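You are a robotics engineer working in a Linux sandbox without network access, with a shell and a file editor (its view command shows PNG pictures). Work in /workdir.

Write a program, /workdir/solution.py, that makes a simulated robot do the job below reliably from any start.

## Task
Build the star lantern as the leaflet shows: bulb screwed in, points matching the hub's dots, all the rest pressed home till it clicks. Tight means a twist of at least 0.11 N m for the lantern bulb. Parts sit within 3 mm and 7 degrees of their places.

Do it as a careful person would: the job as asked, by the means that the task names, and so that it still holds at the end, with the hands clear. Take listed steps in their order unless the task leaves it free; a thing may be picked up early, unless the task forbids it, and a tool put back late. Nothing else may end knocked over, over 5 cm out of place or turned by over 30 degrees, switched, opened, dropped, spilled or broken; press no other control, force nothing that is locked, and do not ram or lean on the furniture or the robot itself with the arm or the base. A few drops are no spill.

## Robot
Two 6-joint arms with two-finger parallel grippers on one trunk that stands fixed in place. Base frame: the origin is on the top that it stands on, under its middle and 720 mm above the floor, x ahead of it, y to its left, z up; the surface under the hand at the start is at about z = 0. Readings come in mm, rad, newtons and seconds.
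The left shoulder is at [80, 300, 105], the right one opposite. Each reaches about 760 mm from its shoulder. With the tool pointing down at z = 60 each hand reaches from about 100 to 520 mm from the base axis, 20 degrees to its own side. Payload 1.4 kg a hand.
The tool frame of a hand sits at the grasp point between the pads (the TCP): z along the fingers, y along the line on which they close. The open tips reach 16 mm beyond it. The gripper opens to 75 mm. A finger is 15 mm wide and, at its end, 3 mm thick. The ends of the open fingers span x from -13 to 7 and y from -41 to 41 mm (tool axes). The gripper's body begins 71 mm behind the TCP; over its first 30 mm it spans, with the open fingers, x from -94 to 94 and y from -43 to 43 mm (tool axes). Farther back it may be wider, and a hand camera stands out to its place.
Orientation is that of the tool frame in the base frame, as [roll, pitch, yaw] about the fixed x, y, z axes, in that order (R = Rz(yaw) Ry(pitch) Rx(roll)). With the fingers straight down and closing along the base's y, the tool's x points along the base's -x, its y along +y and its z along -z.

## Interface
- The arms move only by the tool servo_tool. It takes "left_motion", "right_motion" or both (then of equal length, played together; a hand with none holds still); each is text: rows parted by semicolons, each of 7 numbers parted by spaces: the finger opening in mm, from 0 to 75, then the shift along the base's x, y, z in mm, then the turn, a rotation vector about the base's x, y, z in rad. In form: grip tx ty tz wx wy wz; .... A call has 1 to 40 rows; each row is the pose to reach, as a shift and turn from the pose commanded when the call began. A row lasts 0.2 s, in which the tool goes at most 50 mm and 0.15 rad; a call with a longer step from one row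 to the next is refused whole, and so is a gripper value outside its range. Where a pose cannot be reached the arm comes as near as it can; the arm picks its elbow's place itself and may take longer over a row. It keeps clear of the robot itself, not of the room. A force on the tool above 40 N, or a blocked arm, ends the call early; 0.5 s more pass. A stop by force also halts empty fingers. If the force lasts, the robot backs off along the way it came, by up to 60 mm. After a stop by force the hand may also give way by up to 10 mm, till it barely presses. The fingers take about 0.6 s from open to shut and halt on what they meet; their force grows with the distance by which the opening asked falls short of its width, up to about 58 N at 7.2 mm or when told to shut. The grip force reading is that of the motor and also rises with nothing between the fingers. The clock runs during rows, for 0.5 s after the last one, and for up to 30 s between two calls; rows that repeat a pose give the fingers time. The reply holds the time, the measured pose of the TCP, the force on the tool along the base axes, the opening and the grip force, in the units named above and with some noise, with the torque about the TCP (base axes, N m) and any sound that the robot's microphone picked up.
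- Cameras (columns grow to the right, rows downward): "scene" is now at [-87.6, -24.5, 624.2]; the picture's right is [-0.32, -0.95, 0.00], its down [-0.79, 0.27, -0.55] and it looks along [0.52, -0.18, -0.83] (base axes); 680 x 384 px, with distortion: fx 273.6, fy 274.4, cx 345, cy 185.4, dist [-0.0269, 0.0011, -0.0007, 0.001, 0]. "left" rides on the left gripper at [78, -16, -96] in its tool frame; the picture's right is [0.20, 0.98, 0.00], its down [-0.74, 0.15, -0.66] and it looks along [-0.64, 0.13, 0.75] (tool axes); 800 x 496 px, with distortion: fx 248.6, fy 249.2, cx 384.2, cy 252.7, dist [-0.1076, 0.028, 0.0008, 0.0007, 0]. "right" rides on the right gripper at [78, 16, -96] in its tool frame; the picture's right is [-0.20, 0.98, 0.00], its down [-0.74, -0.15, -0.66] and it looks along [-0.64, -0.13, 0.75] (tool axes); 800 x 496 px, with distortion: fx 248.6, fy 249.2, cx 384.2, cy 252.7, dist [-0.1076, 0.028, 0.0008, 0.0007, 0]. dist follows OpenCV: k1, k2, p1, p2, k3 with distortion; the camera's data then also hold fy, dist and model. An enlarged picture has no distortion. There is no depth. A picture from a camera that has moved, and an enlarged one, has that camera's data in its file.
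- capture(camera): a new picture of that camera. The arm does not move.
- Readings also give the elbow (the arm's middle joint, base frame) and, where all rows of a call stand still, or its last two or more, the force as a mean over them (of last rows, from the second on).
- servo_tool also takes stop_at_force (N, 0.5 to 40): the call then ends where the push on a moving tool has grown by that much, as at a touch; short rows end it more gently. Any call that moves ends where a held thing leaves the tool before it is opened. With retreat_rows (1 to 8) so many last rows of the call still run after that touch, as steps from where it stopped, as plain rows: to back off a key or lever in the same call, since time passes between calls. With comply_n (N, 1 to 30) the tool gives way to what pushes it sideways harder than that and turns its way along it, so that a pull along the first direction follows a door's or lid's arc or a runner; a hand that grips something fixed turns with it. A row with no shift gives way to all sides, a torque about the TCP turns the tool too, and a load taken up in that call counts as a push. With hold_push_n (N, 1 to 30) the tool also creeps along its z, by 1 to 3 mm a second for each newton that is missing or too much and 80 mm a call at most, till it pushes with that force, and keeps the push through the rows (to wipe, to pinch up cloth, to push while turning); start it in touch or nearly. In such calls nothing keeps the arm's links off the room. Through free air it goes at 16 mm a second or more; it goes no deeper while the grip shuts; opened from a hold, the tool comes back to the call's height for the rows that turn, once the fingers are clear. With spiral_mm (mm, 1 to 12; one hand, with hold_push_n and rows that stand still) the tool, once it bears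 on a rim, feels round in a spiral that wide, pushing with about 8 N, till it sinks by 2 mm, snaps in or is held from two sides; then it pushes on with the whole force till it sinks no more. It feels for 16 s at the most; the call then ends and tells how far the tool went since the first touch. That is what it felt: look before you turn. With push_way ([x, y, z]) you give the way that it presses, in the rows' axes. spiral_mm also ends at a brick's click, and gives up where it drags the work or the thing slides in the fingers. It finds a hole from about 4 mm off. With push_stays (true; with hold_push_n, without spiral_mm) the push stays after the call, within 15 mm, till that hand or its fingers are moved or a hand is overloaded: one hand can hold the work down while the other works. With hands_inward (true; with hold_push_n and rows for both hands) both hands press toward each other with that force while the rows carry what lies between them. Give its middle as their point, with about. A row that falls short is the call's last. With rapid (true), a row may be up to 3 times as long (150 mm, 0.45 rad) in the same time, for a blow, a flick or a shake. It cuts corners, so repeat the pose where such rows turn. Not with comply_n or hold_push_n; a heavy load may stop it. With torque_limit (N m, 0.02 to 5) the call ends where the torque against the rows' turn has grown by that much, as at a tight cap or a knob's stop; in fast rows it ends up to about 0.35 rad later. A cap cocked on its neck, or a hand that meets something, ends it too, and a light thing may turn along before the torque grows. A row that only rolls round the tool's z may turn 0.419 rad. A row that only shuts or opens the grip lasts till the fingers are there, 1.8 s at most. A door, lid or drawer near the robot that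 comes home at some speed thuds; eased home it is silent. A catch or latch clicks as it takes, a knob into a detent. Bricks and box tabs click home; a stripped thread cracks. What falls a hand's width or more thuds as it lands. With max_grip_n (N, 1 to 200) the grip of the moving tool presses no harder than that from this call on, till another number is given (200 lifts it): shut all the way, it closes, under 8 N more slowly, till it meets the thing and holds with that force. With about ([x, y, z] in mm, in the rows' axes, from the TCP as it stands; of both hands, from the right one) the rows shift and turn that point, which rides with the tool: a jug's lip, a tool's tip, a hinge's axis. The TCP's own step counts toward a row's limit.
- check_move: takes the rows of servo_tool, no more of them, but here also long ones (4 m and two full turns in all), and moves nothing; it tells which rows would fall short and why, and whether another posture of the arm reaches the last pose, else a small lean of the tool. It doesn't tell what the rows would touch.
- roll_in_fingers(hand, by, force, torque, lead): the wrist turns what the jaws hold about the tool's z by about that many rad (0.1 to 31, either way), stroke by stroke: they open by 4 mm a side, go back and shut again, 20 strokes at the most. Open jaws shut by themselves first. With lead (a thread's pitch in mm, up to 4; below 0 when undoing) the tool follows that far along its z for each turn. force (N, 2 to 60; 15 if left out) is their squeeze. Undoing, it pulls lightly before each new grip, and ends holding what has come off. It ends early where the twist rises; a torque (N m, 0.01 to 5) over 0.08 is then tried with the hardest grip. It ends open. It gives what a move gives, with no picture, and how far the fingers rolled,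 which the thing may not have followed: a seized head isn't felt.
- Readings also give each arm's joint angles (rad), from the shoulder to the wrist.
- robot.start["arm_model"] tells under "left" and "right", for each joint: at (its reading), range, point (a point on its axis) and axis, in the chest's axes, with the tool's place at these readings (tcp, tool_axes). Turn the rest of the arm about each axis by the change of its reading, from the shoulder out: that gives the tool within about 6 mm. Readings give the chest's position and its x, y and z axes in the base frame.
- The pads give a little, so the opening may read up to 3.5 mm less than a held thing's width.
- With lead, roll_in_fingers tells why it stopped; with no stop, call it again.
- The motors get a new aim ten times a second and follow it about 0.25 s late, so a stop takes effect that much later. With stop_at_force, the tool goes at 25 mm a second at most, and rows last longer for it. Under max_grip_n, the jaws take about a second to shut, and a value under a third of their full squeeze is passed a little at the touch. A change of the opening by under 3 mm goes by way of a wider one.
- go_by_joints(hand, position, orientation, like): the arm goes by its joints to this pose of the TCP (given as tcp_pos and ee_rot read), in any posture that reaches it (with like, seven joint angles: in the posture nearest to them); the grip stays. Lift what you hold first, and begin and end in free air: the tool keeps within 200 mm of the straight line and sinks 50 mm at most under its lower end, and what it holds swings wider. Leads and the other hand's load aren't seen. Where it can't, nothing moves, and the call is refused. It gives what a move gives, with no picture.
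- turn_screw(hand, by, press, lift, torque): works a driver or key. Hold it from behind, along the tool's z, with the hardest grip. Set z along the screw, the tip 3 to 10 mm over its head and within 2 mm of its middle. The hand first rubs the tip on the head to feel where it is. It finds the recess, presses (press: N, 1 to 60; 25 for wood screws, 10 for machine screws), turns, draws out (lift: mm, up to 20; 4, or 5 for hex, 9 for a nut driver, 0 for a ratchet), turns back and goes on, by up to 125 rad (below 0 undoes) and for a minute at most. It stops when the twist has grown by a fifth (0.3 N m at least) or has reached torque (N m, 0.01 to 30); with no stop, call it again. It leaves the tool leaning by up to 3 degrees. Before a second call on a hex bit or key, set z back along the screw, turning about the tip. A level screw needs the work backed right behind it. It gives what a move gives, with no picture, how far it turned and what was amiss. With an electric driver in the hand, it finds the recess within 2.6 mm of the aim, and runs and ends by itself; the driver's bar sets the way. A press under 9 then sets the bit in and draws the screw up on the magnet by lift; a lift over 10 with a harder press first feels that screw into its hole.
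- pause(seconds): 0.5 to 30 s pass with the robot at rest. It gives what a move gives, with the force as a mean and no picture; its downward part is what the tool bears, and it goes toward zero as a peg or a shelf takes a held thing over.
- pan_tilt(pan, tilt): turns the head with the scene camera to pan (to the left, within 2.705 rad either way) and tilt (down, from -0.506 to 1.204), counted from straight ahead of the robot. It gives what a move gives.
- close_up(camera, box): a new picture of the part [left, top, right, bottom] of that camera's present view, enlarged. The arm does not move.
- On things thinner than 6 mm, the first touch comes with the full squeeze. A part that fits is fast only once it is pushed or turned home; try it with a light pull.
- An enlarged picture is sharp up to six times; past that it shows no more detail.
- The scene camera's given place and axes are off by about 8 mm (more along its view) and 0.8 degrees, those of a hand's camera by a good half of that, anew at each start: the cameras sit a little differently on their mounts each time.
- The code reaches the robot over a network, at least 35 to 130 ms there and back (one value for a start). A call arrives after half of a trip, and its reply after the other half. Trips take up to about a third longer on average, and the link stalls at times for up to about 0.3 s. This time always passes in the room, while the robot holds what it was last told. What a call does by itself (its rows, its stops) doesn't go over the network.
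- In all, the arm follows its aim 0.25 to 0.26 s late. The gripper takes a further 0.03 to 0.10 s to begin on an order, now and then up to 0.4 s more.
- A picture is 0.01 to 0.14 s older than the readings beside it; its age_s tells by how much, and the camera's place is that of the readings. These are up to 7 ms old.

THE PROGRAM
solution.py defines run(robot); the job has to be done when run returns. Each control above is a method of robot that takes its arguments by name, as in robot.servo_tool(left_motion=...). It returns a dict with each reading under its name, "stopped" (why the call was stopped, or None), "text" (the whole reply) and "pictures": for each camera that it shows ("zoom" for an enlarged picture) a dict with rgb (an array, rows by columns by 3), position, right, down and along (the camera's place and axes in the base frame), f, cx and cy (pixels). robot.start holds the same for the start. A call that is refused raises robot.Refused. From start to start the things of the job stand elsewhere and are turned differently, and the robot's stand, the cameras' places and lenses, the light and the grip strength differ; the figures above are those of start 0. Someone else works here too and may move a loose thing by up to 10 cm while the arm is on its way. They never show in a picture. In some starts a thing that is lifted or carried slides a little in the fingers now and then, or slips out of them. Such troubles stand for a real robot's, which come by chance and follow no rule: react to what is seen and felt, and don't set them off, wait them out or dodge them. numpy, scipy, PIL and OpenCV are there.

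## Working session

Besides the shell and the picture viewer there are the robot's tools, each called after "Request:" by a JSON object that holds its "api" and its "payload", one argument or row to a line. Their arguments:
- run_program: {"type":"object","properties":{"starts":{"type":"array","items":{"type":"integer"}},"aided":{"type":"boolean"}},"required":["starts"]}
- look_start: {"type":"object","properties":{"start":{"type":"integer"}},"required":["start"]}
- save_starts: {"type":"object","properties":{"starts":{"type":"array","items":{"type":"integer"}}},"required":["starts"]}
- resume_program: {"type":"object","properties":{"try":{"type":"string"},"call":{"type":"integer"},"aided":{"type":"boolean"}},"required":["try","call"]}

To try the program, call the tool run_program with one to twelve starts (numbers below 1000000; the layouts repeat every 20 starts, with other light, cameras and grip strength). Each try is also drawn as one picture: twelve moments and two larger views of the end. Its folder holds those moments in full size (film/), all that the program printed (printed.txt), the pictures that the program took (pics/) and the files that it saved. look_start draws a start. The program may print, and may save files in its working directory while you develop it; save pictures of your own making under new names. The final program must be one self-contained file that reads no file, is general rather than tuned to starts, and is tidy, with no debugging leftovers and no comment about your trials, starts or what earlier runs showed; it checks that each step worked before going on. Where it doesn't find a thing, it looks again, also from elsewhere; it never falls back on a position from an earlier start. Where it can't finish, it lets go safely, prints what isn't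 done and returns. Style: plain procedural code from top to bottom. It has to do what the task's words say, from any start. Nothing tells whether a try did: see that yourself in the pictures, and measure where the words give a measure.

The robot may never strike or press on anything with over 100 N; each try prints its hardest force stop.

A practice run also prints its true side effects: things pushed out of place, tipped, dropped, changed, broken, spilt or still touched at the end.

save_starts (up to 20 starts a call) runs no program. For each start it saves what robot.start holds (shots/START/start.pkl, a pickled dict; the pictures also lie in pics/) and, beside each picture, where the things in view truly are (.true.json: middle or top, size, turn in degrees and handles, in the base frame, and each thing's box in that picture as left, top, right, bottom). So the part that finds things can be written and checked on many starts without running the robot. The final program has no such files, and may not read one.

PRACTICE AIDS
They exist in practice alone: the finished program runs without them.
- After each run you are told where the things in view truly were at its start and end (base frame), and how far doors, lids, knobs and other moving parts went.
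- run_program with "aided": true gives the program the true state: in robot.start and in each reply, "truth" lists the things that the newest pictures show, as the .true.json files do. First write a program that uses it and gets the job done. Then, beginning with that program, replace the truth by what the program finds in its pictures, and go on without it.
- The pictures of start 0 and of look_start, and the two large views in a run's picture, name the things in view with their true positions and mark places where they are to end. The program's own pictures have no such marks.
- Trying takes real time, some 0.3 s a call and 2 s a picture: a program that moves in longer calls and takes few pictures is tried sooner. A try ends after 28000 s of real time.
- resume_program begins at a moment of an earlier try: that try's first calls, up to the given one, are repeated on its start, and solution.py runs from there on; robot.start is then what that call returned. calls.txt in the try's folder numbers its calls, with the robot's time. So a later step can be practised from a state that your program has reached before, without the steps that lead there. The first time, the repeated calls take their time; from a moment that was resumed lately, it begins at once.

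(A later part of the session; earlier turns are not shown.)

```bash
cd /workdir/dev; cat c_vis.py e_find.py
```

```text
from a_geo import *
# ---------------------------------------------------------------- pictures

def ramp(v, zero, one):
    return np.clip((v - np.float32(zero)) / np.float32(one - zero), 0, 1)


def colour_maps(rgb):
    """How well each pixel fits each colour of the kit, from 0 to 1."""
    hue, sat, val = cv2.split(cv2.cvtColor(cv2.GaussianBlur(rgb, (0, 0), 0.8), cv2.COLOR_RGB2HSV))
    hue = np.where(hue > 290, hue - 360, hue)
    lit = ramp(val, 10, 25)

    def band(a, b, c, d, pale, full):
        return ramp(hue, a, b) * ramp(hue, d, c) * ramp(sat, pale, full) * lit

    maps = np.ones((10,) + hue.shape, np.float32)
    maps[GOLD] = band(26, 34, 56, 66, 0.58, 0.72)
    maps[RED] = band(-14, -8, 12, 22, 0.45, 0.62)
    maps[GREEN] = band(62, 85, 170, 190, 0.14, 0.28)
    maps[WHITE] = ramp(sat, 0.45, 0.35) * ramp(val, 70, 110) * (1 - band(60, 75, 170, 190, 0.12, 0.22))
    maps[PINK] = band(-50, -38, -14, -8, 0.35, 0.5)
    maps[BLUE] = band(190, 205, 265, 288, 0.12, 0.28)
    maps[DARK] = ramp(val, 110, 60)
    maps[METAL] = ramp(sat, 0.7, 0.45)
    maps[WOOD] = band(12, 22, 38, 46, 0.25, 0.38) * ramp(sat, 0.74, 0.62)
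    return maps


def make_view(picture):
    rgb = picture["rgb"].astype(np.float32)
    log = np.log(cv2.GaussianBlur(rgb, (0, 0), 0.9) + 14)
    grey = log.mean(2, keepdims=True)
    return dict(f=picture["f"], centre=np.array([picture["cx"], picture["cy"]]), rgb=picture["rgb"],
                size=np.array(rgb.shape[1::-1]), tone=2 * log - 1.3 * grey, maps=colour_maps(rgb))


def pixels(view, points):
    """Pixels of points that are given in the camera's frame."""
    return view["centre"] + view["f"] * points[..., :2] / np.maximum(points[..., 2:], 5)


def facing(points, quads):
    corners = points[quads]
    normals = unit(np.cross(corners[:, 2] - corners[:, 0], corners[:, 3] - corners[:, 1]))
    return normals, np.einsum("ij,ij->i", normals, corners.mean(1)) < -1e-6


def hidden(spots, points, quads, margin):
    """Which spots lie behind one of the quads (all in the camera's frame)."""
    quads = quads[facing(points, quads)[1] & (points[quads, 2].min(1) > 5)]
    if not len(quads) or not len(spots):
        return np.zeros(len(spots), bool)
    flat, aim = points[:, :2] / np.maximum(points[:, 2:], 5), spots[:, :2] / spots[:, 2:]
    low, high = flat[quads].min(1), flat[quads].max(1)
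    i, j = np.nonzero((aim[:, None, 0] >= low[:, 0]) & (aim[:, None, 0] <= high[:, 0]) &
                      (aim[:, None, 1] >= low[:, 1]) & (aim[:, None, 1] <= high[:, 1]))
    covered = np.zeros(len(spots), bool)
    for corners in ([0, 1, 2], [0, 2, 3]):
        tri = quads[j][:, corners]
        d = flat[tri] - aim[i, None]
        e = np.roll(d, -1, 1)
        w = np.roll(d[..., 0] * e[..., 1] - d[..., 1] * e[..., 0], -1, 1)
        total = w.sum(1)
        inside = (w <= 0).all(1) & (total < -1e-12)
        depth = total[inside] / (w[inside] / points[tri[inside], 2]).sum(1)
        covered[i[inside][depth < spots[i[inside], 2] - margin]] = True
    return covered


def outline(view, mesh, T, covers=(), count=420):
    """Spots on the visible edges of a mesh at T (camera frame), with their normals in the picture and the colours
    to be expected on either side."""
    points = apply(T, mesh["points"])
    normals, front = facing(points, mesh["quads"])
    a, b, left, right = mesh["edges"].T
    colour = mesh["colour"]
    bent = np.einsum("ij,ij->i", normals[left], normals[right]) < 0.87
    rim = front[left] != front[right]
    sight = -unit(points[a])
    open_ = np.minimum(np.einsum("ij,ij->i", normals[left], sight), np.einsum("ij,ij->i", normals[right], sight)) > 0.1
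    crease = open_ & mesh["crease"] & (bent | (colour[left] != colour[right]))
    real = np.abs(normals).sum(1) > 0.5
    at = pixels(view, points)
    shown = ((np.maximum(at[a], at[b]) > 0) & (np.minimum(at[a], at[b]) < view["size"])).all(1)
    used = np.flatnonzero((rim | crease) & real[left] & real[right] & shown & (np.minimum(points[a, 2], points[b, 2]) > 10))
    span = at[b[used]] - at[a[used]]
    ends = np.cumsum(np.linalg.norm(span, axis=1))
    marks = np.arange(1.0, ends[-1], max(3.0, ends[-1] / (1.5 * count))) if len(used) else np.zeros(0)
    k = np.searchsorted(ends, marks)
    edge, part = used[k], 1 - (ends[k] - marks) / np.linalg.norm(span[k], axis=1)
    spots = points[a[edge]] * (1 - part[:, None]) + points[b[edge]] * part[:, None]
    normal = unit(span[k]) @ [[0, -1], [1, 0]]
    inner, outer = np.where(front[left[edge]], colour[left[edge]], ANY), np.where(front[right[edge]], colour[right[edge]], ANY)
    flip = ~front[left[edge]]
    inner, outer, normal[flip] = np.where(flip, outer, inner), np.where(flip, ANY, outer), -normal[flip]
    place = pixels(view, spots)
    keep = ((place > 3) & (place < view["size"] - 4)).all(1)
    aside = np.c_[normal, np.zeros(len(spots))] * spots[:, 2:] / view["f"]
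    keep[keep] = ~hidden((spots - aside * rim[edge, None])[keep], points, mesh["quads"], 0.6)
    for other, U in covers:
        for side in (-4, 4):
            keep[keep] = ~hidden((spots + side * aside)[keep], apply(U, other["points"]), other["quads"], 0.0)
    return dict(spots=apply(inv(T), spots[keep]), normal=normal[keep], inner=inner[keep], outer=outer[keep],
                edge=edge[keep], part=part[keep], share=keep.mean() if len(keep) else 0.0)


def read_at(image, places):
    places = places.astype(np.float32)
    return cv2.remap(image, places[..., 0], places[..., 1], cv2.INTER_LINEAR, borderMode=cv2.BORDER_REPLICATE)


def edge_candidates(view, line, T, reach):
    """Along each spot's normal: where the picture has edges, and how well their colours fit."""
    place, normal = pixels(view, apply(T, line["spots"])), line["normal"]
    steps = np.arange(-reach - 3, reach + 4)
    path = place[:, None] + steps[None, :, None] * normal[:, None]
    side = (normal @ [[0, 1], [-1, 0]])[:, None] * 1.5
    tone = (read_at(view["tone"], path) + read_at(view["tone"], path + side) + read_at(view["tone"], path - side)) / 3
    slope = np.linalg.norm(tone[:, 2:] - tone[:, :-2], axis=2)
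    before, here, after = slope[:, 1:-3], slope[:, 2:-2], slope[:, 3:-1]
    offset = steps[3:-3] + np.clip(0.5 * (before - after) / np.minimum(before - 2 * here + after, -1e-6), -0.5, 0.5)
    fit = np.ones(here.shape, np.float32)
    for colour in np.unique(np.r_[line["inner"], line["outer"]]):
        rows = (line["inner"] == colour) | (line["outer"] == colour)
        if colour != ANY:
            seen = read_at(view["maps"][colour], path[rows])
            inside, outside = np.maximum(seen[:, 6:], seen[:, 5:-1]), np.maximum(seen[:, :-6], seen[:, 1:-5])
            is_in, is_out = (line["inner"][rows] == colour)[:, None], (line["outer"][rows] == colour)[:, None]
            fit[rows] *= np.where(is_in, 0.08 + 0.92 * inside, 1) * np.where(is_out, 0.08 + 0.92 * outside, 1)
            if colour not in (DARK, METAL):
                fit[rows] *= np.where(is_in & ~is_out, 1 - 0.5 * seen[:, :-6], 1)
    worth = np.where((here > before) & (here >= after), ramp(here, 0.012, 0.09) * (0.7 + 0.3 * ramp(here, 0.1, 0.4)), 0)
    return place, offset, worth * fit


def pick_edges(offset, worth, now, width):
    score = worth * np.exp(-0.5 * ((offset - now[:, None]) / width) ** 2)
    rows, best = np.arange(len(now)), score.argmax(1)
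    return offset[rows, best] - now, score[rows, best]


def fit_pose(view, mesh, T, stiff=None, reaches=(14, 7, 4), covers=(), prior=None):
    """Moves T (camera frame) till the mesh's edges lie on the picture's. stiff is the information matrix that ties
    it to the prior, for a shift and turn in the prior's axes. Gives the pose, the share of edges found and the
    information matrix of the picture alone."""
    prior = T if prior is None else prior
    stiff = spread(30, 20) if stiff is None else stiff
    quality, known = 0.0, np.zeros((6, 6))
    for reach in reaches:
        line = outline(view, mesh, T, covers)
        if len(line["spots"]) < 12:
            return T, 0.0, np.zeros((6, 6))
        place, offset, worth = edge_candidates(view, line, T, reach)
        for width in np.geomspace(0.7 * reach, max(1.0, 0.22 * reach), 5):
            points = apply(T, line["spots"])
            miss, weight = pick_edges(offset, worth, ((pixels(view, points) - place) * line["normal"]).sum(1), width)
            pull = np.c_[line["normal"], -(line["normal"] * points[:, :2]).sum(1) / points[:, 2]] * view["f"] / points[:, 2:]
            pull = pull @ T[:3, :3]
            J = np.c_[pull, np.cross(line["spots"], pull)]
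            weight = weight * min(1.0, 60 / len(weight)) / max(1.0, 0.5 * width) ** 2
            known = J.T @ (J * weight[:, None])
            off = inv(prior) @ T
            step = np.linalg.solve(known + stiff, J.T @ (weight * miss) - stiff @ np.r_[off[:3, 3], turn_of(off)])
            T = T @ frame(step[:3], step[3:])
        now = ((pixels(view, apply(T, line["spots"])) - place) * line["normal"]).sum(1)
        quality = float(pick_edges(offset, worth, now, 1.6)[1].mean())
    return T, quality, known


def spread(mm, degrees):
    return np.diag(1 / np.r_[np.broadcast_to(mm, 3), np.radians(np.broadcast_to(degrees, 3))] ** 2)


def paint(view, mesh, T, scale, canvas=None):
    """The mesh at T (camera frame) as a picture of colour numbers."""
    if canvas is None:
        canvas = np.zeros(np.round(view["size"][::-1] * scale).astype(int), np.uint8)
    points = apply(T, mesh["points"])
    shown = np.flatnonzero(facing(points, mesh["quads"])[1] & (points[mesh["quads"], 2].min(1) > 5))
    corners = np.round(((pixels(view, points) + 0.5) * scale - 0.5) * 8).astype(np.int32)[mesh["quads"]]
    for i in shown[np.argsort(-points[mesh["quads"][shown], 2].mean(1))]:
        cv2.fillConvexPoly(canvas, corners[i], int(mesh["colour"][i]), shift=3)
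    return canvas


from d_arm import *
# ---------------------------------------------------------------- finding things

KEY_COLOUR = {"hub": WHITE, "dome": WHITE, "ring": GOLD, "red point": RED, "green point": GREEN, "yellow point": GOLD,
              "tassel": PINK, "loop": GOLD, "battery": BLUE, "bulb": WHITE}
BLOB_SIZE = {"hub": 36, "dome": 26, "ring": 32, "red point": 17, "green point": 17, "yellow point": 17, "tassel": 9,
             "loop": 8, "battery": 5, "bulb": 7}
WAYS = {kind: ways_to_lie(kind) for kind in MESH}


def middle_of(kind, pose):
    return apply(pose, MIDDLE[kind])


def ground_at(job, place):
    local = apply(inv(hub_pose(job["cal"])), place)
    return BOARD_TOP * (((abs(local[..., 0] - 2) < 160) & (abs(local[..., 1]) < 380)) | (not job["hub_found"]))


def height_over_ground(job, kind, pose):
    points = apply(pose, MESH[kind]["points"])
    return float((points[:, 2] - ground_at(job, points)).min()) - on_stand(job, kind, middle_of(kind, pose))


def on_stand(job, kind, place):
    return 16.0 * (kind == "loop" and norm(apply(inv(hub_pose(job["cal"])), place)[:2] - [-107, -330]) < 30)


def placed_meshes(job, but=None):
    """Meshes and poses (base frame) of the hub and of the known parts that no hand holds."""
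    things = [(MESH[part["kind"]], pose_of(job, part)) for part in job["parts"] if part is not but and part["state"] != "held"]
    return things + [(HUB, hub_pose(job["cal"]))] * job["hub_found"]


def pose_of(job, part):
    """A loose part's pose is kept in the base frame, a held one's in the tool's and a mounted one's in the hub's."""
    if part["state"] == "held":
        return tool(job, part["hand"]) @ part["pose"]
    return hub_pose(job["cal"]) @ part["pose"] if part["state"] == "mounted" else part["pose"]


def robot_cover(job, view):
    """What hides things in a view: a hand camera's own fingers, or the arms in the head's picture."""
    if view["camera"] != "scene":
        return [(finger_mesh(gap(job, view["camera"])), tool(job, view["camera"]))]
    links = []
    for hand in HANDS:
        T = read_pose(job["reading"], hand)
        chain = [shoulder(hand) * [1, 1, 0], shoulder(hand), np.array(job["reading"][hand + "_elbow"]), apply(T, -WRIST_TO_TOOL),
                 apply(T, [-44, 0, -60])]
        links += [(lathe([(0, -20), (32, -10), (32, norm(b - a) + 10), (0, norm(b - a) + 20)], DARK, n=8), frame(a, turn_between(UP, b - a)))
                  for a, b in zip(chain, chain[1:])]
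    return links


def refit(view, mesh, pose, mm, degrees, covers=(), reaches=(14, 7, 4), axes=np.eye(4), about=(0, 0, 0), prior=None):
    """Fits a mesh, beginning at a pose (base frame). mm and degrees tell how far its point `about` may be off that pose,
    or off the prior, along the axes."""
    to_camera = inv(view["pose"])
    prior = pose if prior is None else prior
    R = axes[:3, :3].T @ prior[:3, :3]
    A = np.block([[R, R @ np.cross(np.eye(3), about).T], [np.zeros((3, 3)), R]])
    T, quality, known = fit_pose(view, mesh, to_camera @ pose, A.T @ spread(mm, degrees) @ A, reaches,
                                 [(other, to_camera @ U) for other, U in covers], to_camera @ prior)
    dbg_fit(view, mesh, T, covers, quality)
    return view["pose"] @ T, quality, known


def match(view, kind, poses, reach, covers=(), level=True):
    """Slides the part's coloured outline, in each of the poses, over the picture by up to reach mm.
    Gives scores and poses, the best first. With level the poses keep their height, else their distance."""
    local = apply(inv(view["pose"]), middle_of(kind, poses[0]))
    if local[2] < 20:
        return []
    step, half = RADIUS[kind] / 26, 34
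    pad = math.ceil(reach / step)
    aim = frame(turn=turn_between([0, 0, 1], local))
    f = norm(local) / step
    small, wide = [dict(f=f, centre=np.full(2, n - 0.5), size=np.full(2, 2 * n)) for n in (half, half + pad)]
    grid = np.arange(2 * (half + pad)) - (half + pad - 0.5)
    path = pixels(view, apply(aim, np.stack([*np.meshgrid(grid, grid), np.full((len(grid),) * 2, f)], -1))).astype(np.float32)
    to_camera = inv(view["pose"] @ aim)
    seen = ((path >= 0) & (path < view["size"])).all(-1)
    for other, U in covers:
        seen &= paint(wide, other, to_camera @ U, 1) == 0
    mesh = MESH[kind]
    if "point" in kind:
        mesh = dict(mesh, colour=np.full(len(mesh["colour"]), KEY_COLOUR[kind]))
    maps = {colour: np.where(seen, read_at(view["maps"][colour], path), np.float32(0.3))
            for colour in np.unique(mesh["colour"]) if colour not in (DARK, METAL)}
    results = []
    for pose in poses:
        labels = paint(small, mesh, to_camera @ pose, 1)
        rim = (cv2.dilate(labels, np.ones((7, 7), np.uint8)) > 0) & (labels == 0)
        areas = {colour: max(1, np.count_nonzero(labels == colour)) for colour in maps}
        total = sum(area ** 0.7 for area in areas.values())
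        score = sum(cv2.matchTemplate(maps[colour], ((labels == colour) / area - rim / max(1, rim.sum())).astype(np.float32),
                                      cv2.TM_CCORR) * area ** 0.7 / total for colour, area in areas.items())
        row, column = np.unravel_index(score.argmax(), score.shape)
        middle, eye = middle_of(kind, pose), view["pose"][:3, 3]
        ray = apply(inv(to_camera), apply(to_camera, middle) + np.array([column - pad, row - pad, 0]) * step) - eye
        if level and ray[2] < -1:
            ray *= (middle[2] - eye[2]) / ray[2]
        results.append((float(score.max()), shift(*(eye + ray - middle)) @ pose))
    return sorted(results, key=lambda result: -result[0])


def laid_at(job, kind, place):
    """For each attitude, the poses in which a part may lie at a place."""
    base = shift(place[0], place[1], ground_at(job, place) + on_stand(job, kind, place))
    return [[base @ way for way in ways] for ways in WAYS[kind]]


def fit_resting(job, view, kind, pose, covers, reaches=(14, 7, 4), lateral=8.0):
    """Fits a part that rests on the table or the board, and settles it there along the line of sight."""
    upright = kind in ("bulb", "battery", "tassel") and abs(pose[2, 0 if kind == "tassel" else 2]) > 0.9
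    degrees = (1.5, 1.5, 20) if upright or kind == "hub" else (8, 8, 20)
    axes = np.eye(4)
    if kind == "tassel" and not upright:
        axes, degrees = spin("z", yaw_of(pose)), (25, 5, 20)
    pose, quality, known = refit(view, EDGES[kind], pose, (lateral, lateral, 2.5), degrees, covers, reaches, axes, MIDDLE[kind])
    ray = middle_of(kind, pose) - view["pose"][:3, 3]
    drop = np.clip(height_over_ground(job, kind, pose), -30, 30)
    if view["camera"] != "scene":
        drop *= 0.5 * math.exp(-(drop / 8) ** 2)
    return shift(*ray * drop / max(-ray[2], 0.3 * norm(ray))) @ pose, quality, known


def recognise(job, view, kind, place, reach, but=None):
    """Looks for a part that lies anyhow within reach of a place. Gives how sure that is, and the pose."""
    covers = robot_cover(job, view)
    expected = [[but["pose"]]] if but and norm(middle_of(kind, but["pose"]) - place) < 1 else []
    groups = [match(view, kind, poses, reach, covers) for poses in laid_at(job, kind, place)]
    if not all(groups):
        return 0.0, None
    top, found = max((group[0] for group in groups), key=lambda guess: guess[0])
    found = middle_of(kind, found)
    if abs(ground_at(job, found) - ground_at(job, place)) > 1:
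        groups += [match(view, kind, poses, 15, covers) for poses in laid_at(job, kind, found)]
    pixel = view["f"] / norm(np.asarray(place) - view["pose"][:3, 3])
    reaches = [int(np.clip(pixel * RADIUS[kind] * share, least, 30)) for share, least in ((0.2, 6), (0.1, 5), (0.03, 4))]
    near = [(mesh, U) for mesh, U in placed_meshes(job, but) if 25 < norm(U[:3, 3] - place) < 120]
    best = 0.0, None
    for group in [match(view, kind, poses, reach, covers) for poses in expected] + groups:
        for score, pose in group[:4 if kind == "hub" else 2]:
            if score > max(0.3, top - 0.2, group[0][0] - 0.1) and norm(middle_of(kind, pose) - found) < 25:
                pose, quality, _ = fit_resting(job, view, kind, pose, covers + near, reaches)
                score = max([0.0] + [score for score, _ in match(view, kind, [pose], 1, covers)])
                sure = math.sqrt(quality * score) - 0.04 * (kind in ROUND and pose[2, 2] < 0.5)
                dbg_note("   guess", kind, "score %.2f quality %.2f sure %.2f" % (score, quality, sure), middle_of(kind, pose).round(1), pose[2, :3].round(2))
                if sure > best[0]:
                    best = sure, pose
    return best


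def likely_places(job, view, kind, but=None):
    """Where the picture has unexplained patches of the part's colour and size."""
    spacing = max(2.0, BLOB_SIZE[kind] / 4)
    xs, ys = np.meshgrid(np.arange(-40, 780, spacing), np.arange(-800, 800, spacing), indexing="ij")
    grid = np.stack([xs, ys, np.full(xs.shape, 6 + MIDDLE[kind][2])], -1)
    local = apply(inv(view["pose"]), grid)
    taken = np.zeros(view["size"][::-1], np.uint8)
    for mesh, U in placed_meshes(job, but) + robot_cover(job, view) + [(LEAFLET_SHEET, hub_pose(job["cal"]))] * job["hub_found"]:
        paint(view, mesh, inv(view["pose"]) @ U, 1, taken)
    colour = view["maps"][KEY_COLOUR[kind]] * (cv2.dilate(taken, np.ones((5, 5), np.uint8)) == 0)
    path = pixels(view, local)
    inside = ((path >= 0) & (path < view["size"])).all(-1) & (local[..., 2] > 20)
    top = read_at(colour, path) * inside
    near, far = [cv2.GaussianBlur(top, (0, 0), k * BLOB_SIZE[kind] / spacing) for k in (0.7, 1.6)]
    strength = near - far
    peaks = (strength >= cv2.dilate(strength, np.ones((7, 7)))) & (strength > 0.12)
    return [place for place in grid[peaks][np.argsort(-strength[peaks])] if open_ground(job, place)][:8]


def open_ground(job, place):
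    """Whether a part can lie at this place."""
    x, y, _ = apply(inv(hub_pose(job["cal"])), place)
    taken = x > FAR_WALL or abs(y) > SIDE_WALL or any(x0 + 8 < x and y0 + 8 < y < y1 - 8 for x0, y0, y1 in (LEAFLET, SHIRT))
    return not (job["hub_found"] and taken) and 55 < min(math.dist(place[:2], shoulder(hand)[:2]) for hand in HANDS) < 700


def missing(job, kind):
    return sum(step == kind for step, _ in STEPS) - sum(part["kind"] == kind for part in job["parts"])


def doubles(job, kind, place, but=None):
    """The known parts of a kind that lie so near a place that a part seen there is taken to be one of them."""
    return [part for part in job["parts"] if part is not but and part["kind"] == kind and part["state"] != "held" and
            norm(middle_of(kind, pose_of(job, part)) - place) < np.clip(0.8 * RADIUS[kind], 22, 35)]


def find_in(job, view, kind, but=None):
    """Parts of a kind in a view that are not known yet, each checked in an enlarged picture."""
    guesses = [match(view, kind, sum(laid_at(job, kind, place), [])[::3 if kind == "tassel" else 1], 0.5 * RADIUS[kind] + 5,
                     robot_cover(job, view)) for place in likely_places(job, view, kind, but)]
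    for score, pose in sorted((guess[0] for guess in guesses if guess), key=lambda guess: -guess[0])[:4]:
        place = middle_of(kind, pose)
        mirage = any(sort == kind and norm(other - place) < 15 for sort, other in job["mirages"])
        if score < 0.4 or doubles(job, kind, place, but) or (mirage and norm(place - view["pose"][:3, 3]) > 300):
            continue
        close = look(job, view["camera"], place, RADIUS[kind] + 15)
        sure, pose = recognise(job, close, kind, place, 12, but) if close else (0, None)
        if sure > 0.5 and open_ground(job, middle_of(kind, pose)) and not doubles(job, kind, middle_of(kind, pose), but):
            yield pose


def take_stock(job, view):
    for kind in KEY_COLOUR:
        if view and missing(job, kind) > 0:
            for pose in find_in(job, view, kind):
                job["parts"].append(dict(kind=kind, pose=pose, state="loose"))
                if not missing(job, kind):
                    break
```

```bash
cd /workdir/dev; cat d_arm.py h_main.py hooks.py build.py
```

```text
from b_kit import *
from c_vis import *
# ---------------------------------------------------------------- the arms

HANDS = ("left", "right")
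MIRROR = {"left": -1, "right": 1}
LOWEST = np.array([-2.0, -1.0, 0.55, -1.535, 0.3, -2.059])
HIGHEST = np.array([2.0, 2.059, 3.0, 1.535, 2.84, 2.059])
UPPER_ARM, FOREARM, WRIST_LINK, ELBOW_BEND = 264.0, 252.24, 74.1, 0.2402
WRIST_TO_TOOL = np.array([44.0, 0.0, 166.2])
STIFFNESS = np.array([80.0, 80.0, 80.0, 10.0, 10.0, 10.0])
FRICTION_LAG = np.array([4.0, 13.0, 8.0, 8.0, 7.5, 5.0]) * 1e-3
DOWN = np.diag([-1.0, 1.0, -1.0, 1.0])


def shoulder(hand):
    return np.array([60.0, -300.0 * MIRROR[hand], 105.1])


def tool_at(hand, q):
    pitch = q[1] + q[2] + q[3]
    bends = np.array([q[1], q[1] + q[2] - ELBOW_BEND, pitch])
    links = np.array([UPPER_ARM, FOREARM, WRIST_LINK])
    q = np.degrees(q)
    return (shift(*shoulder(hand)) @ spin("z", q[0]) @ shift(20 + links @ np.sin(bends), 0, links @ np.cos(bends)) @
            spin("y", math.degrees(pitch)) @ spin("x", MIRROR[hand] * (q[4] - 90)) @ spin("z", MIRROR[hand] * q[5]) @
            shift(*WRIST_TO_TOOL))


def joints_for(hand, T):
    """The joint angles that put the tool at T (one pose or many); not numbers beyond the arm's length."""
    x, y, z = (T[..., :3, 3] - T[..., :3, :3] @ WRIST_TO_TOOL - shoulder(hand)).T
    swing = np.arctan2(y, x)
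    aside = np.cos(swing) * T[..., 1, :3].T - np.sin(swing) * T[..., 0, :3].T
    pitch = np.arctan2(np.cos(swing) * T[..., 0, 2] + np.sin(swing) * T[..., 1, 2], T[..., 2, 2]) % (2 * np.pi)
    out, up = np.hypot(x, y) - 20 - WRIST_LINK * np.sin(pitch), z - WRIST_LINK * np.cos(pitch)
    cosine = (out * out + up * up - UPPER_ARM ** 2 - FOREARM ** 2) / (2 * UPPER_ARM * FOREARM)
    elbow = np.arccos(np.where(np.abs(cosine) <= 1, cosine, np.nan))
    lift = np.arctan2(out, up) - np.arctan2(FOREARM * np.sin(elbow), UPPER_ARM + FOREARM * np.cos(elbow))
    return np.array([swing, lift, elbow + ELBOW_BEND, pitch - lift - elbow - ELBOW_BEND,
                     np.pi / 2 - MIRROR[hand] * np.arcsin(np.clip(aside[2], -1, 1)), MIRROR[hand] * np.arctan2(aside[0], aside[1])]).T


def joint_room(q):
    """How far the nearest joint is from its limit; below 0 where the arm can't get there."""
    return np.fmax(np.minimum(q - LOWEST, HIGHEST - q).min(-1), -1.0)


def jacobian(hand, q, point):
    """How a point that rides with the tool (tool's frame) shifts, and the tool turns, per rad of each joint."""
    T = tool_at(hand, q)
    columns = []
    for step in np.eye(6) * 1e-5:
        U = tool_at(hand, q + step)
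        W = U[:3, :3] @ T[:3, :3].T
        columns.append(np.r_[apply(U, point) - apply(T, point), W[2, 1], W[0, 2], W[1, 0]] / 1e-5)
    return np.array(columns).T


# ---------------------------------------------------------------- calibration
# One vector holds what differs from the readings: for each arm its joints' offsets, their sag under weight and its
# camera's seat; the scene camera's seat; and the hub's x, y and yaw. Every sight of the hub refines it.

OFFSET = {"left": slice(0, 6), "right": slice(16, 22)}
SAG = {"left": slice(6, 10), "right": slice(22, 26)}
SEAT = {"left": slice(10, 16), "right": slice(26, 32), "scene": slice(32, 38)}
HUB_PLACE = slice(38, 41)


def first_doubts():
    arm = np.r_[np.radians([1.5, 2, 2, 3, 3, 3]), np.radians([1, 1, 1.5, 1.5]), 5, 5, 6, np.radians([0.5] * 3)]
    return np.diag(np.r_[arm, arm, 6, 6, 10, np.radians([0.7] * 3), 30, 30, 0.1] ** 2)


def joint_errors(hand, q, cal):
    _, lift, elbow, wrist, side, _ = q.T
    forearm, pitch = np.sin(lift + elbow - ELBOW_BEND), np.sin(lift + elbow + wrist)
    levers = np.array([np.sin(lift) + 0.7 * forearm + 0.3 * pitch, forearm + 0.4 * pitch, pitch, -np.cos(side)]).T
    return cal[OFFSET[hand]] + (cal[SAG[hand]] * levers) @ np.eye(6)[1:5]


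def true_tool(hand, q, cal):
    return tool_at(hand, q + joint_errors(hand, q, cal))


def true_joints(hand, T, cal):
    """The readings at which the tool truly is at T."""
    q = joints_for(hand, T)
    return q - joint_errors(hand, q - cal[OFFSET[hand]], cal)


def hub_pose(cal):
    x, y, yaw = cal[HUB_PLACE]
    return shift(x, y, BOARD_TOP) @ spin("z", math.degrees(yaw))


def camera_pose(view, cal):
    seat = frame(cal[SEAT[view["camera"]]][:3], cal[SEAT[view["camera"]]][3:])
    if view["camera"] == "scene":
        return view["given"] @ seat
    return true_tool(view["camera"], view["joints"], cal) @ view["mount"] @ seat


def learn(job, view, expected, seen, known, play):
    """Refines the calibration by a pose that was seen in a view. expected gives that pose for a calibration, known is
    the picture's information, and play tells whether the joints' backlash lies in between."""
    def miss(cal):
        off = inv(seen) @ expected(cal)
        return np.r_[off[:3, 3], turn_of(off)]

    cal = job["cal"]
    for _ in range(2):
        here = miss(cal)
        J = np.array([(miss(cal + step) - here) / 1e-5 for step in np.eye(len(cal)) * 1e-5]).T
        noise = np.linalg.inv(known + spread(50, 30)) + np.linalg.inv(spread(0.3, 0.1))
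        if play:
            noise += J[:, OFFSET[view["camera"]]] @ J[:, OFFSET[view["camera"]]].T * 0.003 ** 2
        gain = job["doubts"] @ J.T @ np.linalg.inv(J @ job["doubts"] @ J.T + noise)
        cal = job["cal"] - gain @ (here + J @ (job["cal"] - cal))
    job["cal"], job["doubts"] = cal, job["doubts"] - gain @ J @ job["doubts"]
    view["pose"] = camera_pose(view, cal)


def learn_from_hub(job, view, seen, known):
    learn(job, view, lambda cal: inv(camera_pose(view, cal)) @ hub_pose(cal), seen, known, view["camera"] != "scene")


# ---------------------------------------------------------------- moving

def read_pose(reading, hand):
    T = shift(*reading[hand + "_tcp_pos"])
    T[:3, :3] = Rotation.from_euler("xyz", reading[hand + "_ee_rot"]).as_matrix()
    return T


def joints(job, hand):
    return joints_for(hand, read_pose(job["reading"], hand))


def tool(job, hand):
    return true_tool(hand, joints(job, hand), job["cal"])


def gap(job, hand):
    return job["reading"][hand + "_finger_gap"]


def listen(job, reply):
    job["clicks"] += any(line.startswith("heard") and ("snap" in line or "click" in line) for line in reply["text"].splitlines())
    dbg_reading(job, reply)
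    return reply


def take_reading(job, reading):
    job["reading"] = listen(job, reading)
    return reading


def play_rows(job, hand, aims, grip=None, **options):
    """Commands a row of joint aims, and tells whether it ran to its end. The commanded pose is kept as its lead over
    the readings."""
    arm = job[hand]
    grips = np.broadcast_to(np.clip(arm["grip"] if grip is None else grip, 0, 75), len(aims))
    before = joints(job, hand)
    origin = tool_at(hand, before + arm["lead"])
    rows = []
    for aim, opening in zip(aims, grips):
        T = tool_at(hand, aim)
        rows.append(" ".join("%.4f" % v for v in (opening, *(T[:3, 3] - origin[:3, 3]), *turn_of(T @ inv(origin)))))
    reading = take_reading(job, job["robot"].servo_tool(**{hand + "_motion": ";".join(rows)}, **options))
    whole = not reading["stopped"] and "out of reach" not in reading["text"]
    arm["grip"] = float(grips[-1])
    arm["lead"] = aims[-1] - joints(job, hand) if whole else np.zeros(6)
    return whole


def play_path(job, hand, aims, grip=None):
    """Commands any number of joint aims, in calls that turn the tool by less than half a turn."""
    poses = [tool_at(hand, q) for q in aims]
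    turn = sum(norm(turn_of(b @ inv(a))) for a, b in zip(poses, poses[1:]))
    pieces = np.array_split(aims, math.ceil(len(aims) / (40 if turn < 2.7 else 20)))
    return all(play_rows(job, hand, piece, grip) for piece in pieces)


def glide(job, hand, path, grip=None, mm=45.0, rad=0.13, ease=True):
    """Moves through free air along a path of joint angles, each joint led by what its friction holds it back."""
    arm = job[hand]
    start = joints(job, hand)
    fine = np.vstack([np.linspace(a, b, 2 + int(np.abs(b - a).max() / 0.02))[1:] for a, b in zip([start, *path], path)])
    leads, lead, last = [], np.clip(arm["lead"], -1.3 * FRICTION_LAG, 1.3 * FRICTION_LAG), start
    for q in fine:
        lead = np.where(np.abs(q - last) > 2e-4 + 0.04 * np.abs(q - last).max(), np.sign(q - last) * FRICTION_LAG, lead)
        leads.append(lead)
        last = q
    aims = np.vstack([start + arm["lead"], fine + leads])
    poses = np.array([tool_at(hand, q) for q in aims])
    turns = np.arccos(np.clip((np.einsum("ijk,ijk->i", poses[1:, :3, :3], poses[:-1, :3, :3]) - 1) / 2, -1, 1))
    paces = [np.linalg.norm(np.diff(poses[:, :3, 3], axis=0), axis=1) / mm, turns / rad, np.abs(np.diff(aims, axis=0)).max(1) / 0.16]
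    clock = np.r_[0, np.cumsum(np.max(paces, 0) + 1e-9)]
    ticks = np.linspace(0, clock[-1], 1 + math.ceil(clock[-1]))[1:]
    if ease and clock[-1] > 0.5:
        ticks = np.r_[ticks[:-1], clock[-1] - 0.25 * ticks[0], clock[-1]]
    if not play_path(job, hand, np.array([np.interp(ticks, clock, aims[:, j]) for j in range(6)]).T, grip):
        return False
    went = joints(job, hand) - start
    trust = np.where(np.abs(went) > 0.06, 0.6, 0.2 * (np.abs(went) > 0.003))
    arm["lead"] = np.clip(arm["lead"] + trust * (leads[-1] - arm["lead"]), -2.5 * FRICTION_LAG, 2.5 * FRICTION_LAG)
    return True


def line_to(job, hand, T):
    """Joint angles along the straight way from the tool's true pose to T; None if the arm can't follow it."""
    now = tool(job, hand)
    way, turn = T[:3, 3] - now[:3, 3], turn_of(T @ inv(now))
    path = [true_joints(hand, shift(*way * k) @ turned(now, turn * k, now[:3, 3]), job["cal"])
            for k in np.linspace(0, 1, 2 + int(norm(way) / 15 + norm(turn) / 0.1))[1:]]
    return path if min(map(joint_room, path)) > min(0.01, joint_room(joints(job, hand)) - 0.01) else None


def bear_on(job, hand, steps, point):
    """Moves in touch with the work. Each step gives the tool's pose, the force that a point of it (tool's frame) is to
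    put on the work, and the rows that it takes. The soft joints are led by the torque of that force."""
    aims, last = [joints(job, hand) + job[hand]["lead"]], joints(job, hand)
    lag = np.clip(job[hand]["lead"], -FRICTION_LAG, FRICTION_LAG)
    for T, force, rows in steps:
        q = true_joints(hand, T, job["cal"])
        if joint_room(q) < 0.005:
            return False
        lag = np.where(np.abs(q - last) > 0.001, np.sign(q - last) * FRICTION_LAG, lag)
        aim = q + lag + jacobian(hand, q, point)[:3].T @ force / 1000 / STIFFNESS
        step = inv(tool_at(hand, aims[-1])) @ tool_at(hand, aim)
        aims += list(np.linspace(aims[-1], aim, 1 + max(rows, math.ceil(norm(step[:3, 3]) / 35), math.ceil(norm(turn_of(step)) / 0.125)))[1:])
        last = q
    return play_path(job, hand, np.array(aims[1:]))


def set_grip(job, hand, opening, **options):
    return any(play_rows(job, hand, [joints(job, hand) + job[hand]["lead"]], opening, **options) for _ in range(3))


# ---------------------------------------------------------------- looking

def given_pose(picture):
    pose = np.eye(4)
    pose[:3] = np.c_[picture["right"], picture["down"], picture["along"], picture["position"]]
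    return frame(pose[:3, 3], turn_of(pose))


def camera_now(job, camera):
    """A view without a picture: where the camera is at present."""
    view = dict(camera=camera, given=job["scene_pose"])
    if camera != "scene":
        view.update(joints=joints(job, camera), mount=job[camera]["mount"])
    view["pose"] = camera_pose(view, job["cal"])
    return view


def enlarge(job, camera, low, high):
    """A view of this box of the camera's picture, at most six times enlarged; taken again if the arm was still swaying."""
    size = np.array(job["robot"].start["pictures"][camera]["rgb"].shape[1::-1])
    low, high = np.maximum(low, 0), np.minimum(high, size)
    if (high - low < 8).any():
        return None
    half = np.maximum(high - low, size / 6) / 2
    middle = np.clip((low + high) / 2, half, size - half)
    box = [int(v) for v in (*np.ceil(middle - half), *np.floor(middle + half))]
    for _ in range(4):
        picture = listen(job, job["robot"].close_up(camera=camera, box=box))["pictures"]["zoom"]
        if camera == "scene":
            job["scene_pose"] = given_pose(picture)
        if camera == "scene" or math.dist(picture["position"], (read_pose(job["reading"], camera) @ job[camera]["mount"])[:3, 3]) < 1.6:
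            break
        dbg_skip(picture)
        take_reading(job, job["robot"].pause(seconds=0.8))
    view = dict(camera_now(job, camera), **make_view(picture))
    dbg_view(job, view, picture)
    return view


def look(job, camera, points, margin):
    """An enlarged view that holds the points (base frame) with a margin in mm; None if they are out of sight."""
    lens = job["robot"].start["pictures"][camera]
    local = apply(inv(camera_now(job, camera)["pose"]), np.reshape(points, (-1, 3)))
    local = local[local[:, 2] > 15]
    if not len(local):
        return None
    flat = local[:, :2] / local[:, 2:]
    flat = np.vstack([flat + s * margin / local[:, 2:] for s in (-1, 1)])
    r2 = np.minimum((flat ** 2).sum(1, keepdims=True), 3)
    place = flat * (1 + lens["dist"][0] * r2 + lens["dist"][1] * r2 ** 2) * lens["f"] + [lens["cx"], lens["cy"]]
    return enlarge(job, camera, place.min(0), place.max(0))


def scene_view(job, place, width):
    """Turns the head to a place and takes a view that is about so many mm wide there."""
    lens = job["robot"].start["pictures"]["scene"]
    x, y, z = sight = np.asarray(place, float) - [lens["position"][0], 0, lens["position"][2]]
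    take_reading(job, job["robot"].pan_tilt(pan=math.atan2(y, x), tilt=min(1.2, math.atan2(-z, math.hypot(x, y)))))
    half = np.array([0.5, 0.283]) * lens["f"] * width / norm(sight)
    return enlarge(job, "scene", [lens["cx"], lens["cy"]] - half, [lens["cx"], lens["cy"]] + half)
from g2_mount import *
# ---------------------------------------------------------------- the job

def loose_parts(job, kind=None):
    return [part for part in job["parts"] if part["state"] == "loose" and kind in (None, part["kind"])]


def look_closer(job, part):
    """Has the nearer hand look at a part for which there seems to be no way."""
    place = middle_of(part["kind"], part["pose"])
    hand = min(HANDS, key=lambda arm: norm(place - shoulder(arm)))
    part["looks"] = part.get("looks", 0) + 1
    if call_on(job, hand) and travel(job, hand, viewpoint(job, hand, place, 35 * (-1) ** part["looks"], 10, 30)):
        sight_loose(job, hand, part)


def next_move(job, kind, seat):
    """The plan for what has to be moved next: a part that is in the way, else one of the kind for the seat."""
    own = loose_parts(job, kind)
    hindering = [part for part in loose_parts(job) if in_the_way(job, part, kind, seat)]
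    if len(hindering) == 1 and hindering[0]["kind"] == kind:
        own, hindering = hindering, []
    for part in hindering:
        way = plan(job, part, dict(STEPS)[part["kind"]], aside=True)
        if way:
            return way
    return min(filter(None, (plan(job, part, seat) for part in own)), key=lambda way: way["cost"], default=None)


def fit_step(job, kind, seat):
    """Does one step of the leaflet."""
    for _ in range(14):
        if not loose_parts(job, kind) and not search(job, [kind]) and not loose_parts(job, kind):
            return False
        way = next_move(job, kind, seat)
        if way is None:
            dbg_note("NO PLAN", kind, [(middle_of(kind, part["pose"]).round(), part["pose"][2, :3].round(2)) for part in loose_parts(job, kind)])
            if min(part.get("looks", 0) for part in loose_parts(job, kind)) > 1:
                return False
            for part in loose_parts(job, kind):
                look_closer(job, part)
            continue
        part, pick, put = way["part"], way["pick"], way["put"]
        dbg_note("PLAN", part["kind"], pick["hand"], pick["key"], pick["lean"], "%.1f" % way["cost"], way["mounts"], put["part"][:3, 3].round(), put["part"][2, :3].round(1))
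        if not take(job, part, pick):
            continue
        symmetry = put["hold"] @ inv(pick["hold"])
        if not way["mounts"]:
            put_down(job, part, put, put["part"] @ symmetry)
        elif mount(job, part, put, seat @ symmetry):
            part.update(state="mounted", pose=seat, seat=seat)
            return kind != "bulb" or any(screw_in(job, pick["hand"]) for _ in range(2))
        if held_part(job, pick["hand"]):
            put_back(job, part)
    return False


def begin(robot):
    start = robot.start
    job = dict(robot=robot, reading=start, clicks=0, cal=np.zeros(41), doubts=first_doubts(), hub_found=False, parts=[],
               failures=[], mirages=[], scene_pose=given_pose(start["pictures"]["scene"]))
    for hand in HANDS:
        job[hand] = dict(grip=min(75.0, gap(job, hand)), lead=np.zeros(6), seen=False,
                         mount=inv(read_pose(start, hand)) @ given_pose(start["pictures"][hand]))
    return job


def prepare(job):
    if not find_hub(job):
        return "the hub was not found"
    look_round(job, KEY_COLOUR, ((-120, -200), (-120, 230), (-100, -480)))
    parking = {hand: choose_parking(job, hand) for hand in HANDS}
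    for hand in HANDS:
        travel(job, hand, parking[hand])
    for hand in HANDS:
        job[hand]["parking"] = parking[hand]
    for hand in HANDS:
        before = hub_pose(job["cal"])
        if not calibrate(job, hand):
            return "the %s hand's camera did not find the hub" % hand
        for part in job["parts"]:
            part["pose"] = hub_pose(job["cal"]) @ inv(before) @ part["pose"]
    search(job, KEY_COLOUR)
    return None


def run(robot):
    job = begin(robot)
    trouble = prepare(job)
    for kind, seat in STEPS if trouble is None else ():
        if not fit_step(job, kind, seat):
            trouble = "the %s and what follows it are not in place" % kind
            break
    for hand in HANDS if job["hub_found"] else ():
        park(job, hand)
    print("Not done: " + trouble if trouble else "The lantern is built.")
import os, pickle, time, traceback
np.set_printoptions(suppress=True, linewidth=200)
DBG = dict(n=0, calls=0, view=None, im=None, t0=time.time(), views=[], job=None, truth=None)
STD = ("time", "stops so far", "left_", "right_", "left joints allow", "right joints allow", "chest", "head pan", "truth")
def dbg_note(*a):
    job = DBG["job"]
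    with open("log.txt", "a") as f:
        print("[%d %.0fs p%d]" % (DBG["calls"], job["reading"]["time"] if job else 0, DBG["n"]), *a, file=f)
def dbg_reading(job, reading):
    DBG["job"] = job
    if "left_ft_force" not in reading:
        if "heard" in reading["text"]: dbg_note("TEXT(zoom)", reading["text"][:400])
        return
    extra = [l for l in reading["text"].splitlines() if l.strip() and not l.startswith(STD)]
    if extra or reading.get("stopped"):
        dbg_note("TEXT", reading.get("stopped"), " | ".join(extra)[:400], reading["left_ft_force"], reading["right_ft_force"])
def dbg_flush():
    if DBG["im"] is not None:
        os.makedirs("ov", exist_ok=True)
        im = DBG["im"]
        if DBG["last"] is not None:
            for mesh, T, covers, q in DBG["last"].values():
                L = outline(DBG["view"], mesh, T, covers, count=300)
                for u in pixels(DBG["view"], apply(T, L["spots"])):
                    cv2.circle(im, tuple(int(round(v * 8)) for v in u), 8, (255, 255, 0) if q > .4 else (0, 0, 255), -1, cv2.LINE_AA, 3)
        cv2.imwrite("ov/%03d.jpg" % DBG["n"], im, [cv2.IMWRITE_JPEG_QUALITY, 85])
        DBG["im"] = None
def dbg_view(job, view, picture):
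    dbg_flush()
    DBG.update(job=job, n=DBG["n"] + 1, view=view, im=view["rgb"][..., ::-1].copy(), last={})
    DBG["views"].append(dict({k: v for k, v in view.items() if k not in ("rgb", "tone", "maps")}, n=DBG["n"], calls=DBG["calls"], truth=DBG["truth"], state=pickle.dumps(dbg_state(job))))
def dbg_skip(picture):
    DBG["views"].append(dict(n=-1, camera="scene")); dbg_note("SWAY")
def dbg_state(job):
    return {k: ({a: b for a, b in v.items() if a not in ("pictures", "arm_model", "truth")} if k == "reading" else v) for k, v in job.items() if k != "robot"}
def dbg_fit(view, mesh, T, covers, quality):
    if view is DBG["view"]:
        key = len(mesh["points"])
        if key not in DBG["last"] or DBG["last"][key][3] < quality:
            DBG["last"][key] = mesh, T, [(m, inv(view["pose"]) @ U) for m, U in covers], quality
def dbg_save():
    pickle.dump(DBG["views"], open("views.pkl", "wb"))
def dbg_checkpoint(job, tag):
    dbg_note("CHECKPOINT", tag, "real %.0f" % (time.time() - DBG["t0"]))
    pickle.dump(dict(dbg_state(job), lens={c: dict(p, rgb=np.zeros(p["rgb"].shape[:2] + (0,), np.uint8)) for c, p in job["robot"].start["pictures"].items()}), open("state_%d.pkl" % DBG["calls"], "wb"))
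    dbg_save()
class Counting:
    def __init__(s, robot):
        s._r = robot; s.start = robot.start; s.Refused = robot.Refused
    def __getattr__(s, name):
        def call(**k):
            DBG["calls"] += 1
            r = getattr(s._r, name)(**k)
            if "truth" in r: DBG["truth"] = r["truth"]
            return r
        return call
NAME = {'red star point':'red point','yellow star point':'yellow point','green star point':'green point','lantern bulb':'bulb','short battery':'battery','locking ring':'ring','lantern dome':'dome','tassel':'tassel','hanging loop':'loop'}
def tbulb():
    t = [t for t in DBG["truth"] or [] if "bulb" in t["name"]]
    return (t[0]["centre"], t[0]["yaw"], t[0]["tilt"]) if t else None
def dbg_state_of(job, part, tag, *more):
    kind = part["kind"]
    off, turn = off_seat(job, part)
    way = more[0] if more else true_seat(job, part)[:3, 0]
    dbg_note("  >>", kind, tag, np.array([off @ way, off @ np.cross(UP, way), off[2] - JOINT[kind][0]]).round(1), turn.round(1), *(np.round(m, 2) for m in more))
def dbg_stock(job):
    for part in job["parts"]:
        dbg_note("STOCK", part["kind"], middle_of(part["kind"], pose_of(job, part)).round(), pose_of(job, part)[2, :3].round(2))
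    dbg_note("MISSING", [k for k in KEY_COLOUR if missing(job, k) > 0])
_prepare = prepare
def prepare(job):
    r = _prepare(job); dbg_stock(job); return r
_fit_step = fit_step
def fit_step(job, kind, seat):
    dbg_checkpoint(job, kind)
    t = job["reading"]["time"]
    ok = _fit_step(job, kind, seat)
    dbg_note("STEP", kind, ok, "%.0fs" % (job["reading"]["time"] - t))
    if not ok: print("FAILED", kind)
    return ok or kind == "tassel"
_run = run
def run(robot):
    try:
        robot = Counting(robot)
        (dev_run if "dev_run" in globals() else _run)(robot)
    except Exception:
        dbg_note(traceback.format_exc()); print(traceback.format_exc()[-600:])
    dbg_flush(); dbg_save(); dbg_note("END real %.0f" % (time.time() - DBG["t0"]))
import sys,re
# build.py final | build.py dev [extra.py]
src=''
for f in 'a_geo b_kit c_vis d_arm e_find f_plan g_skills g2_mount h_main'.split():
    t=open('/workdir/dev/%s.py'%f).read()
    t=re.sub(r'^from [a-h]2?_\w+ import \*\n','',t,flags=re.M)
    src+=t.strip('\n')+'\n\n\n'
if sys.argv[1]=='final':
    src=re.sub(r'^ *dbg_\w+\(.*\n','',src,flags=re.M)
else:
    src+=open('/workdir/dev/hooks.py').read()
    for f in sys.argv[2:]: src+='\n'+open(f).read()
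open('/workdir/solution.py','w').write(src.rstrip('\n')+'\n')
compile(src,'solution.py','exec')
```

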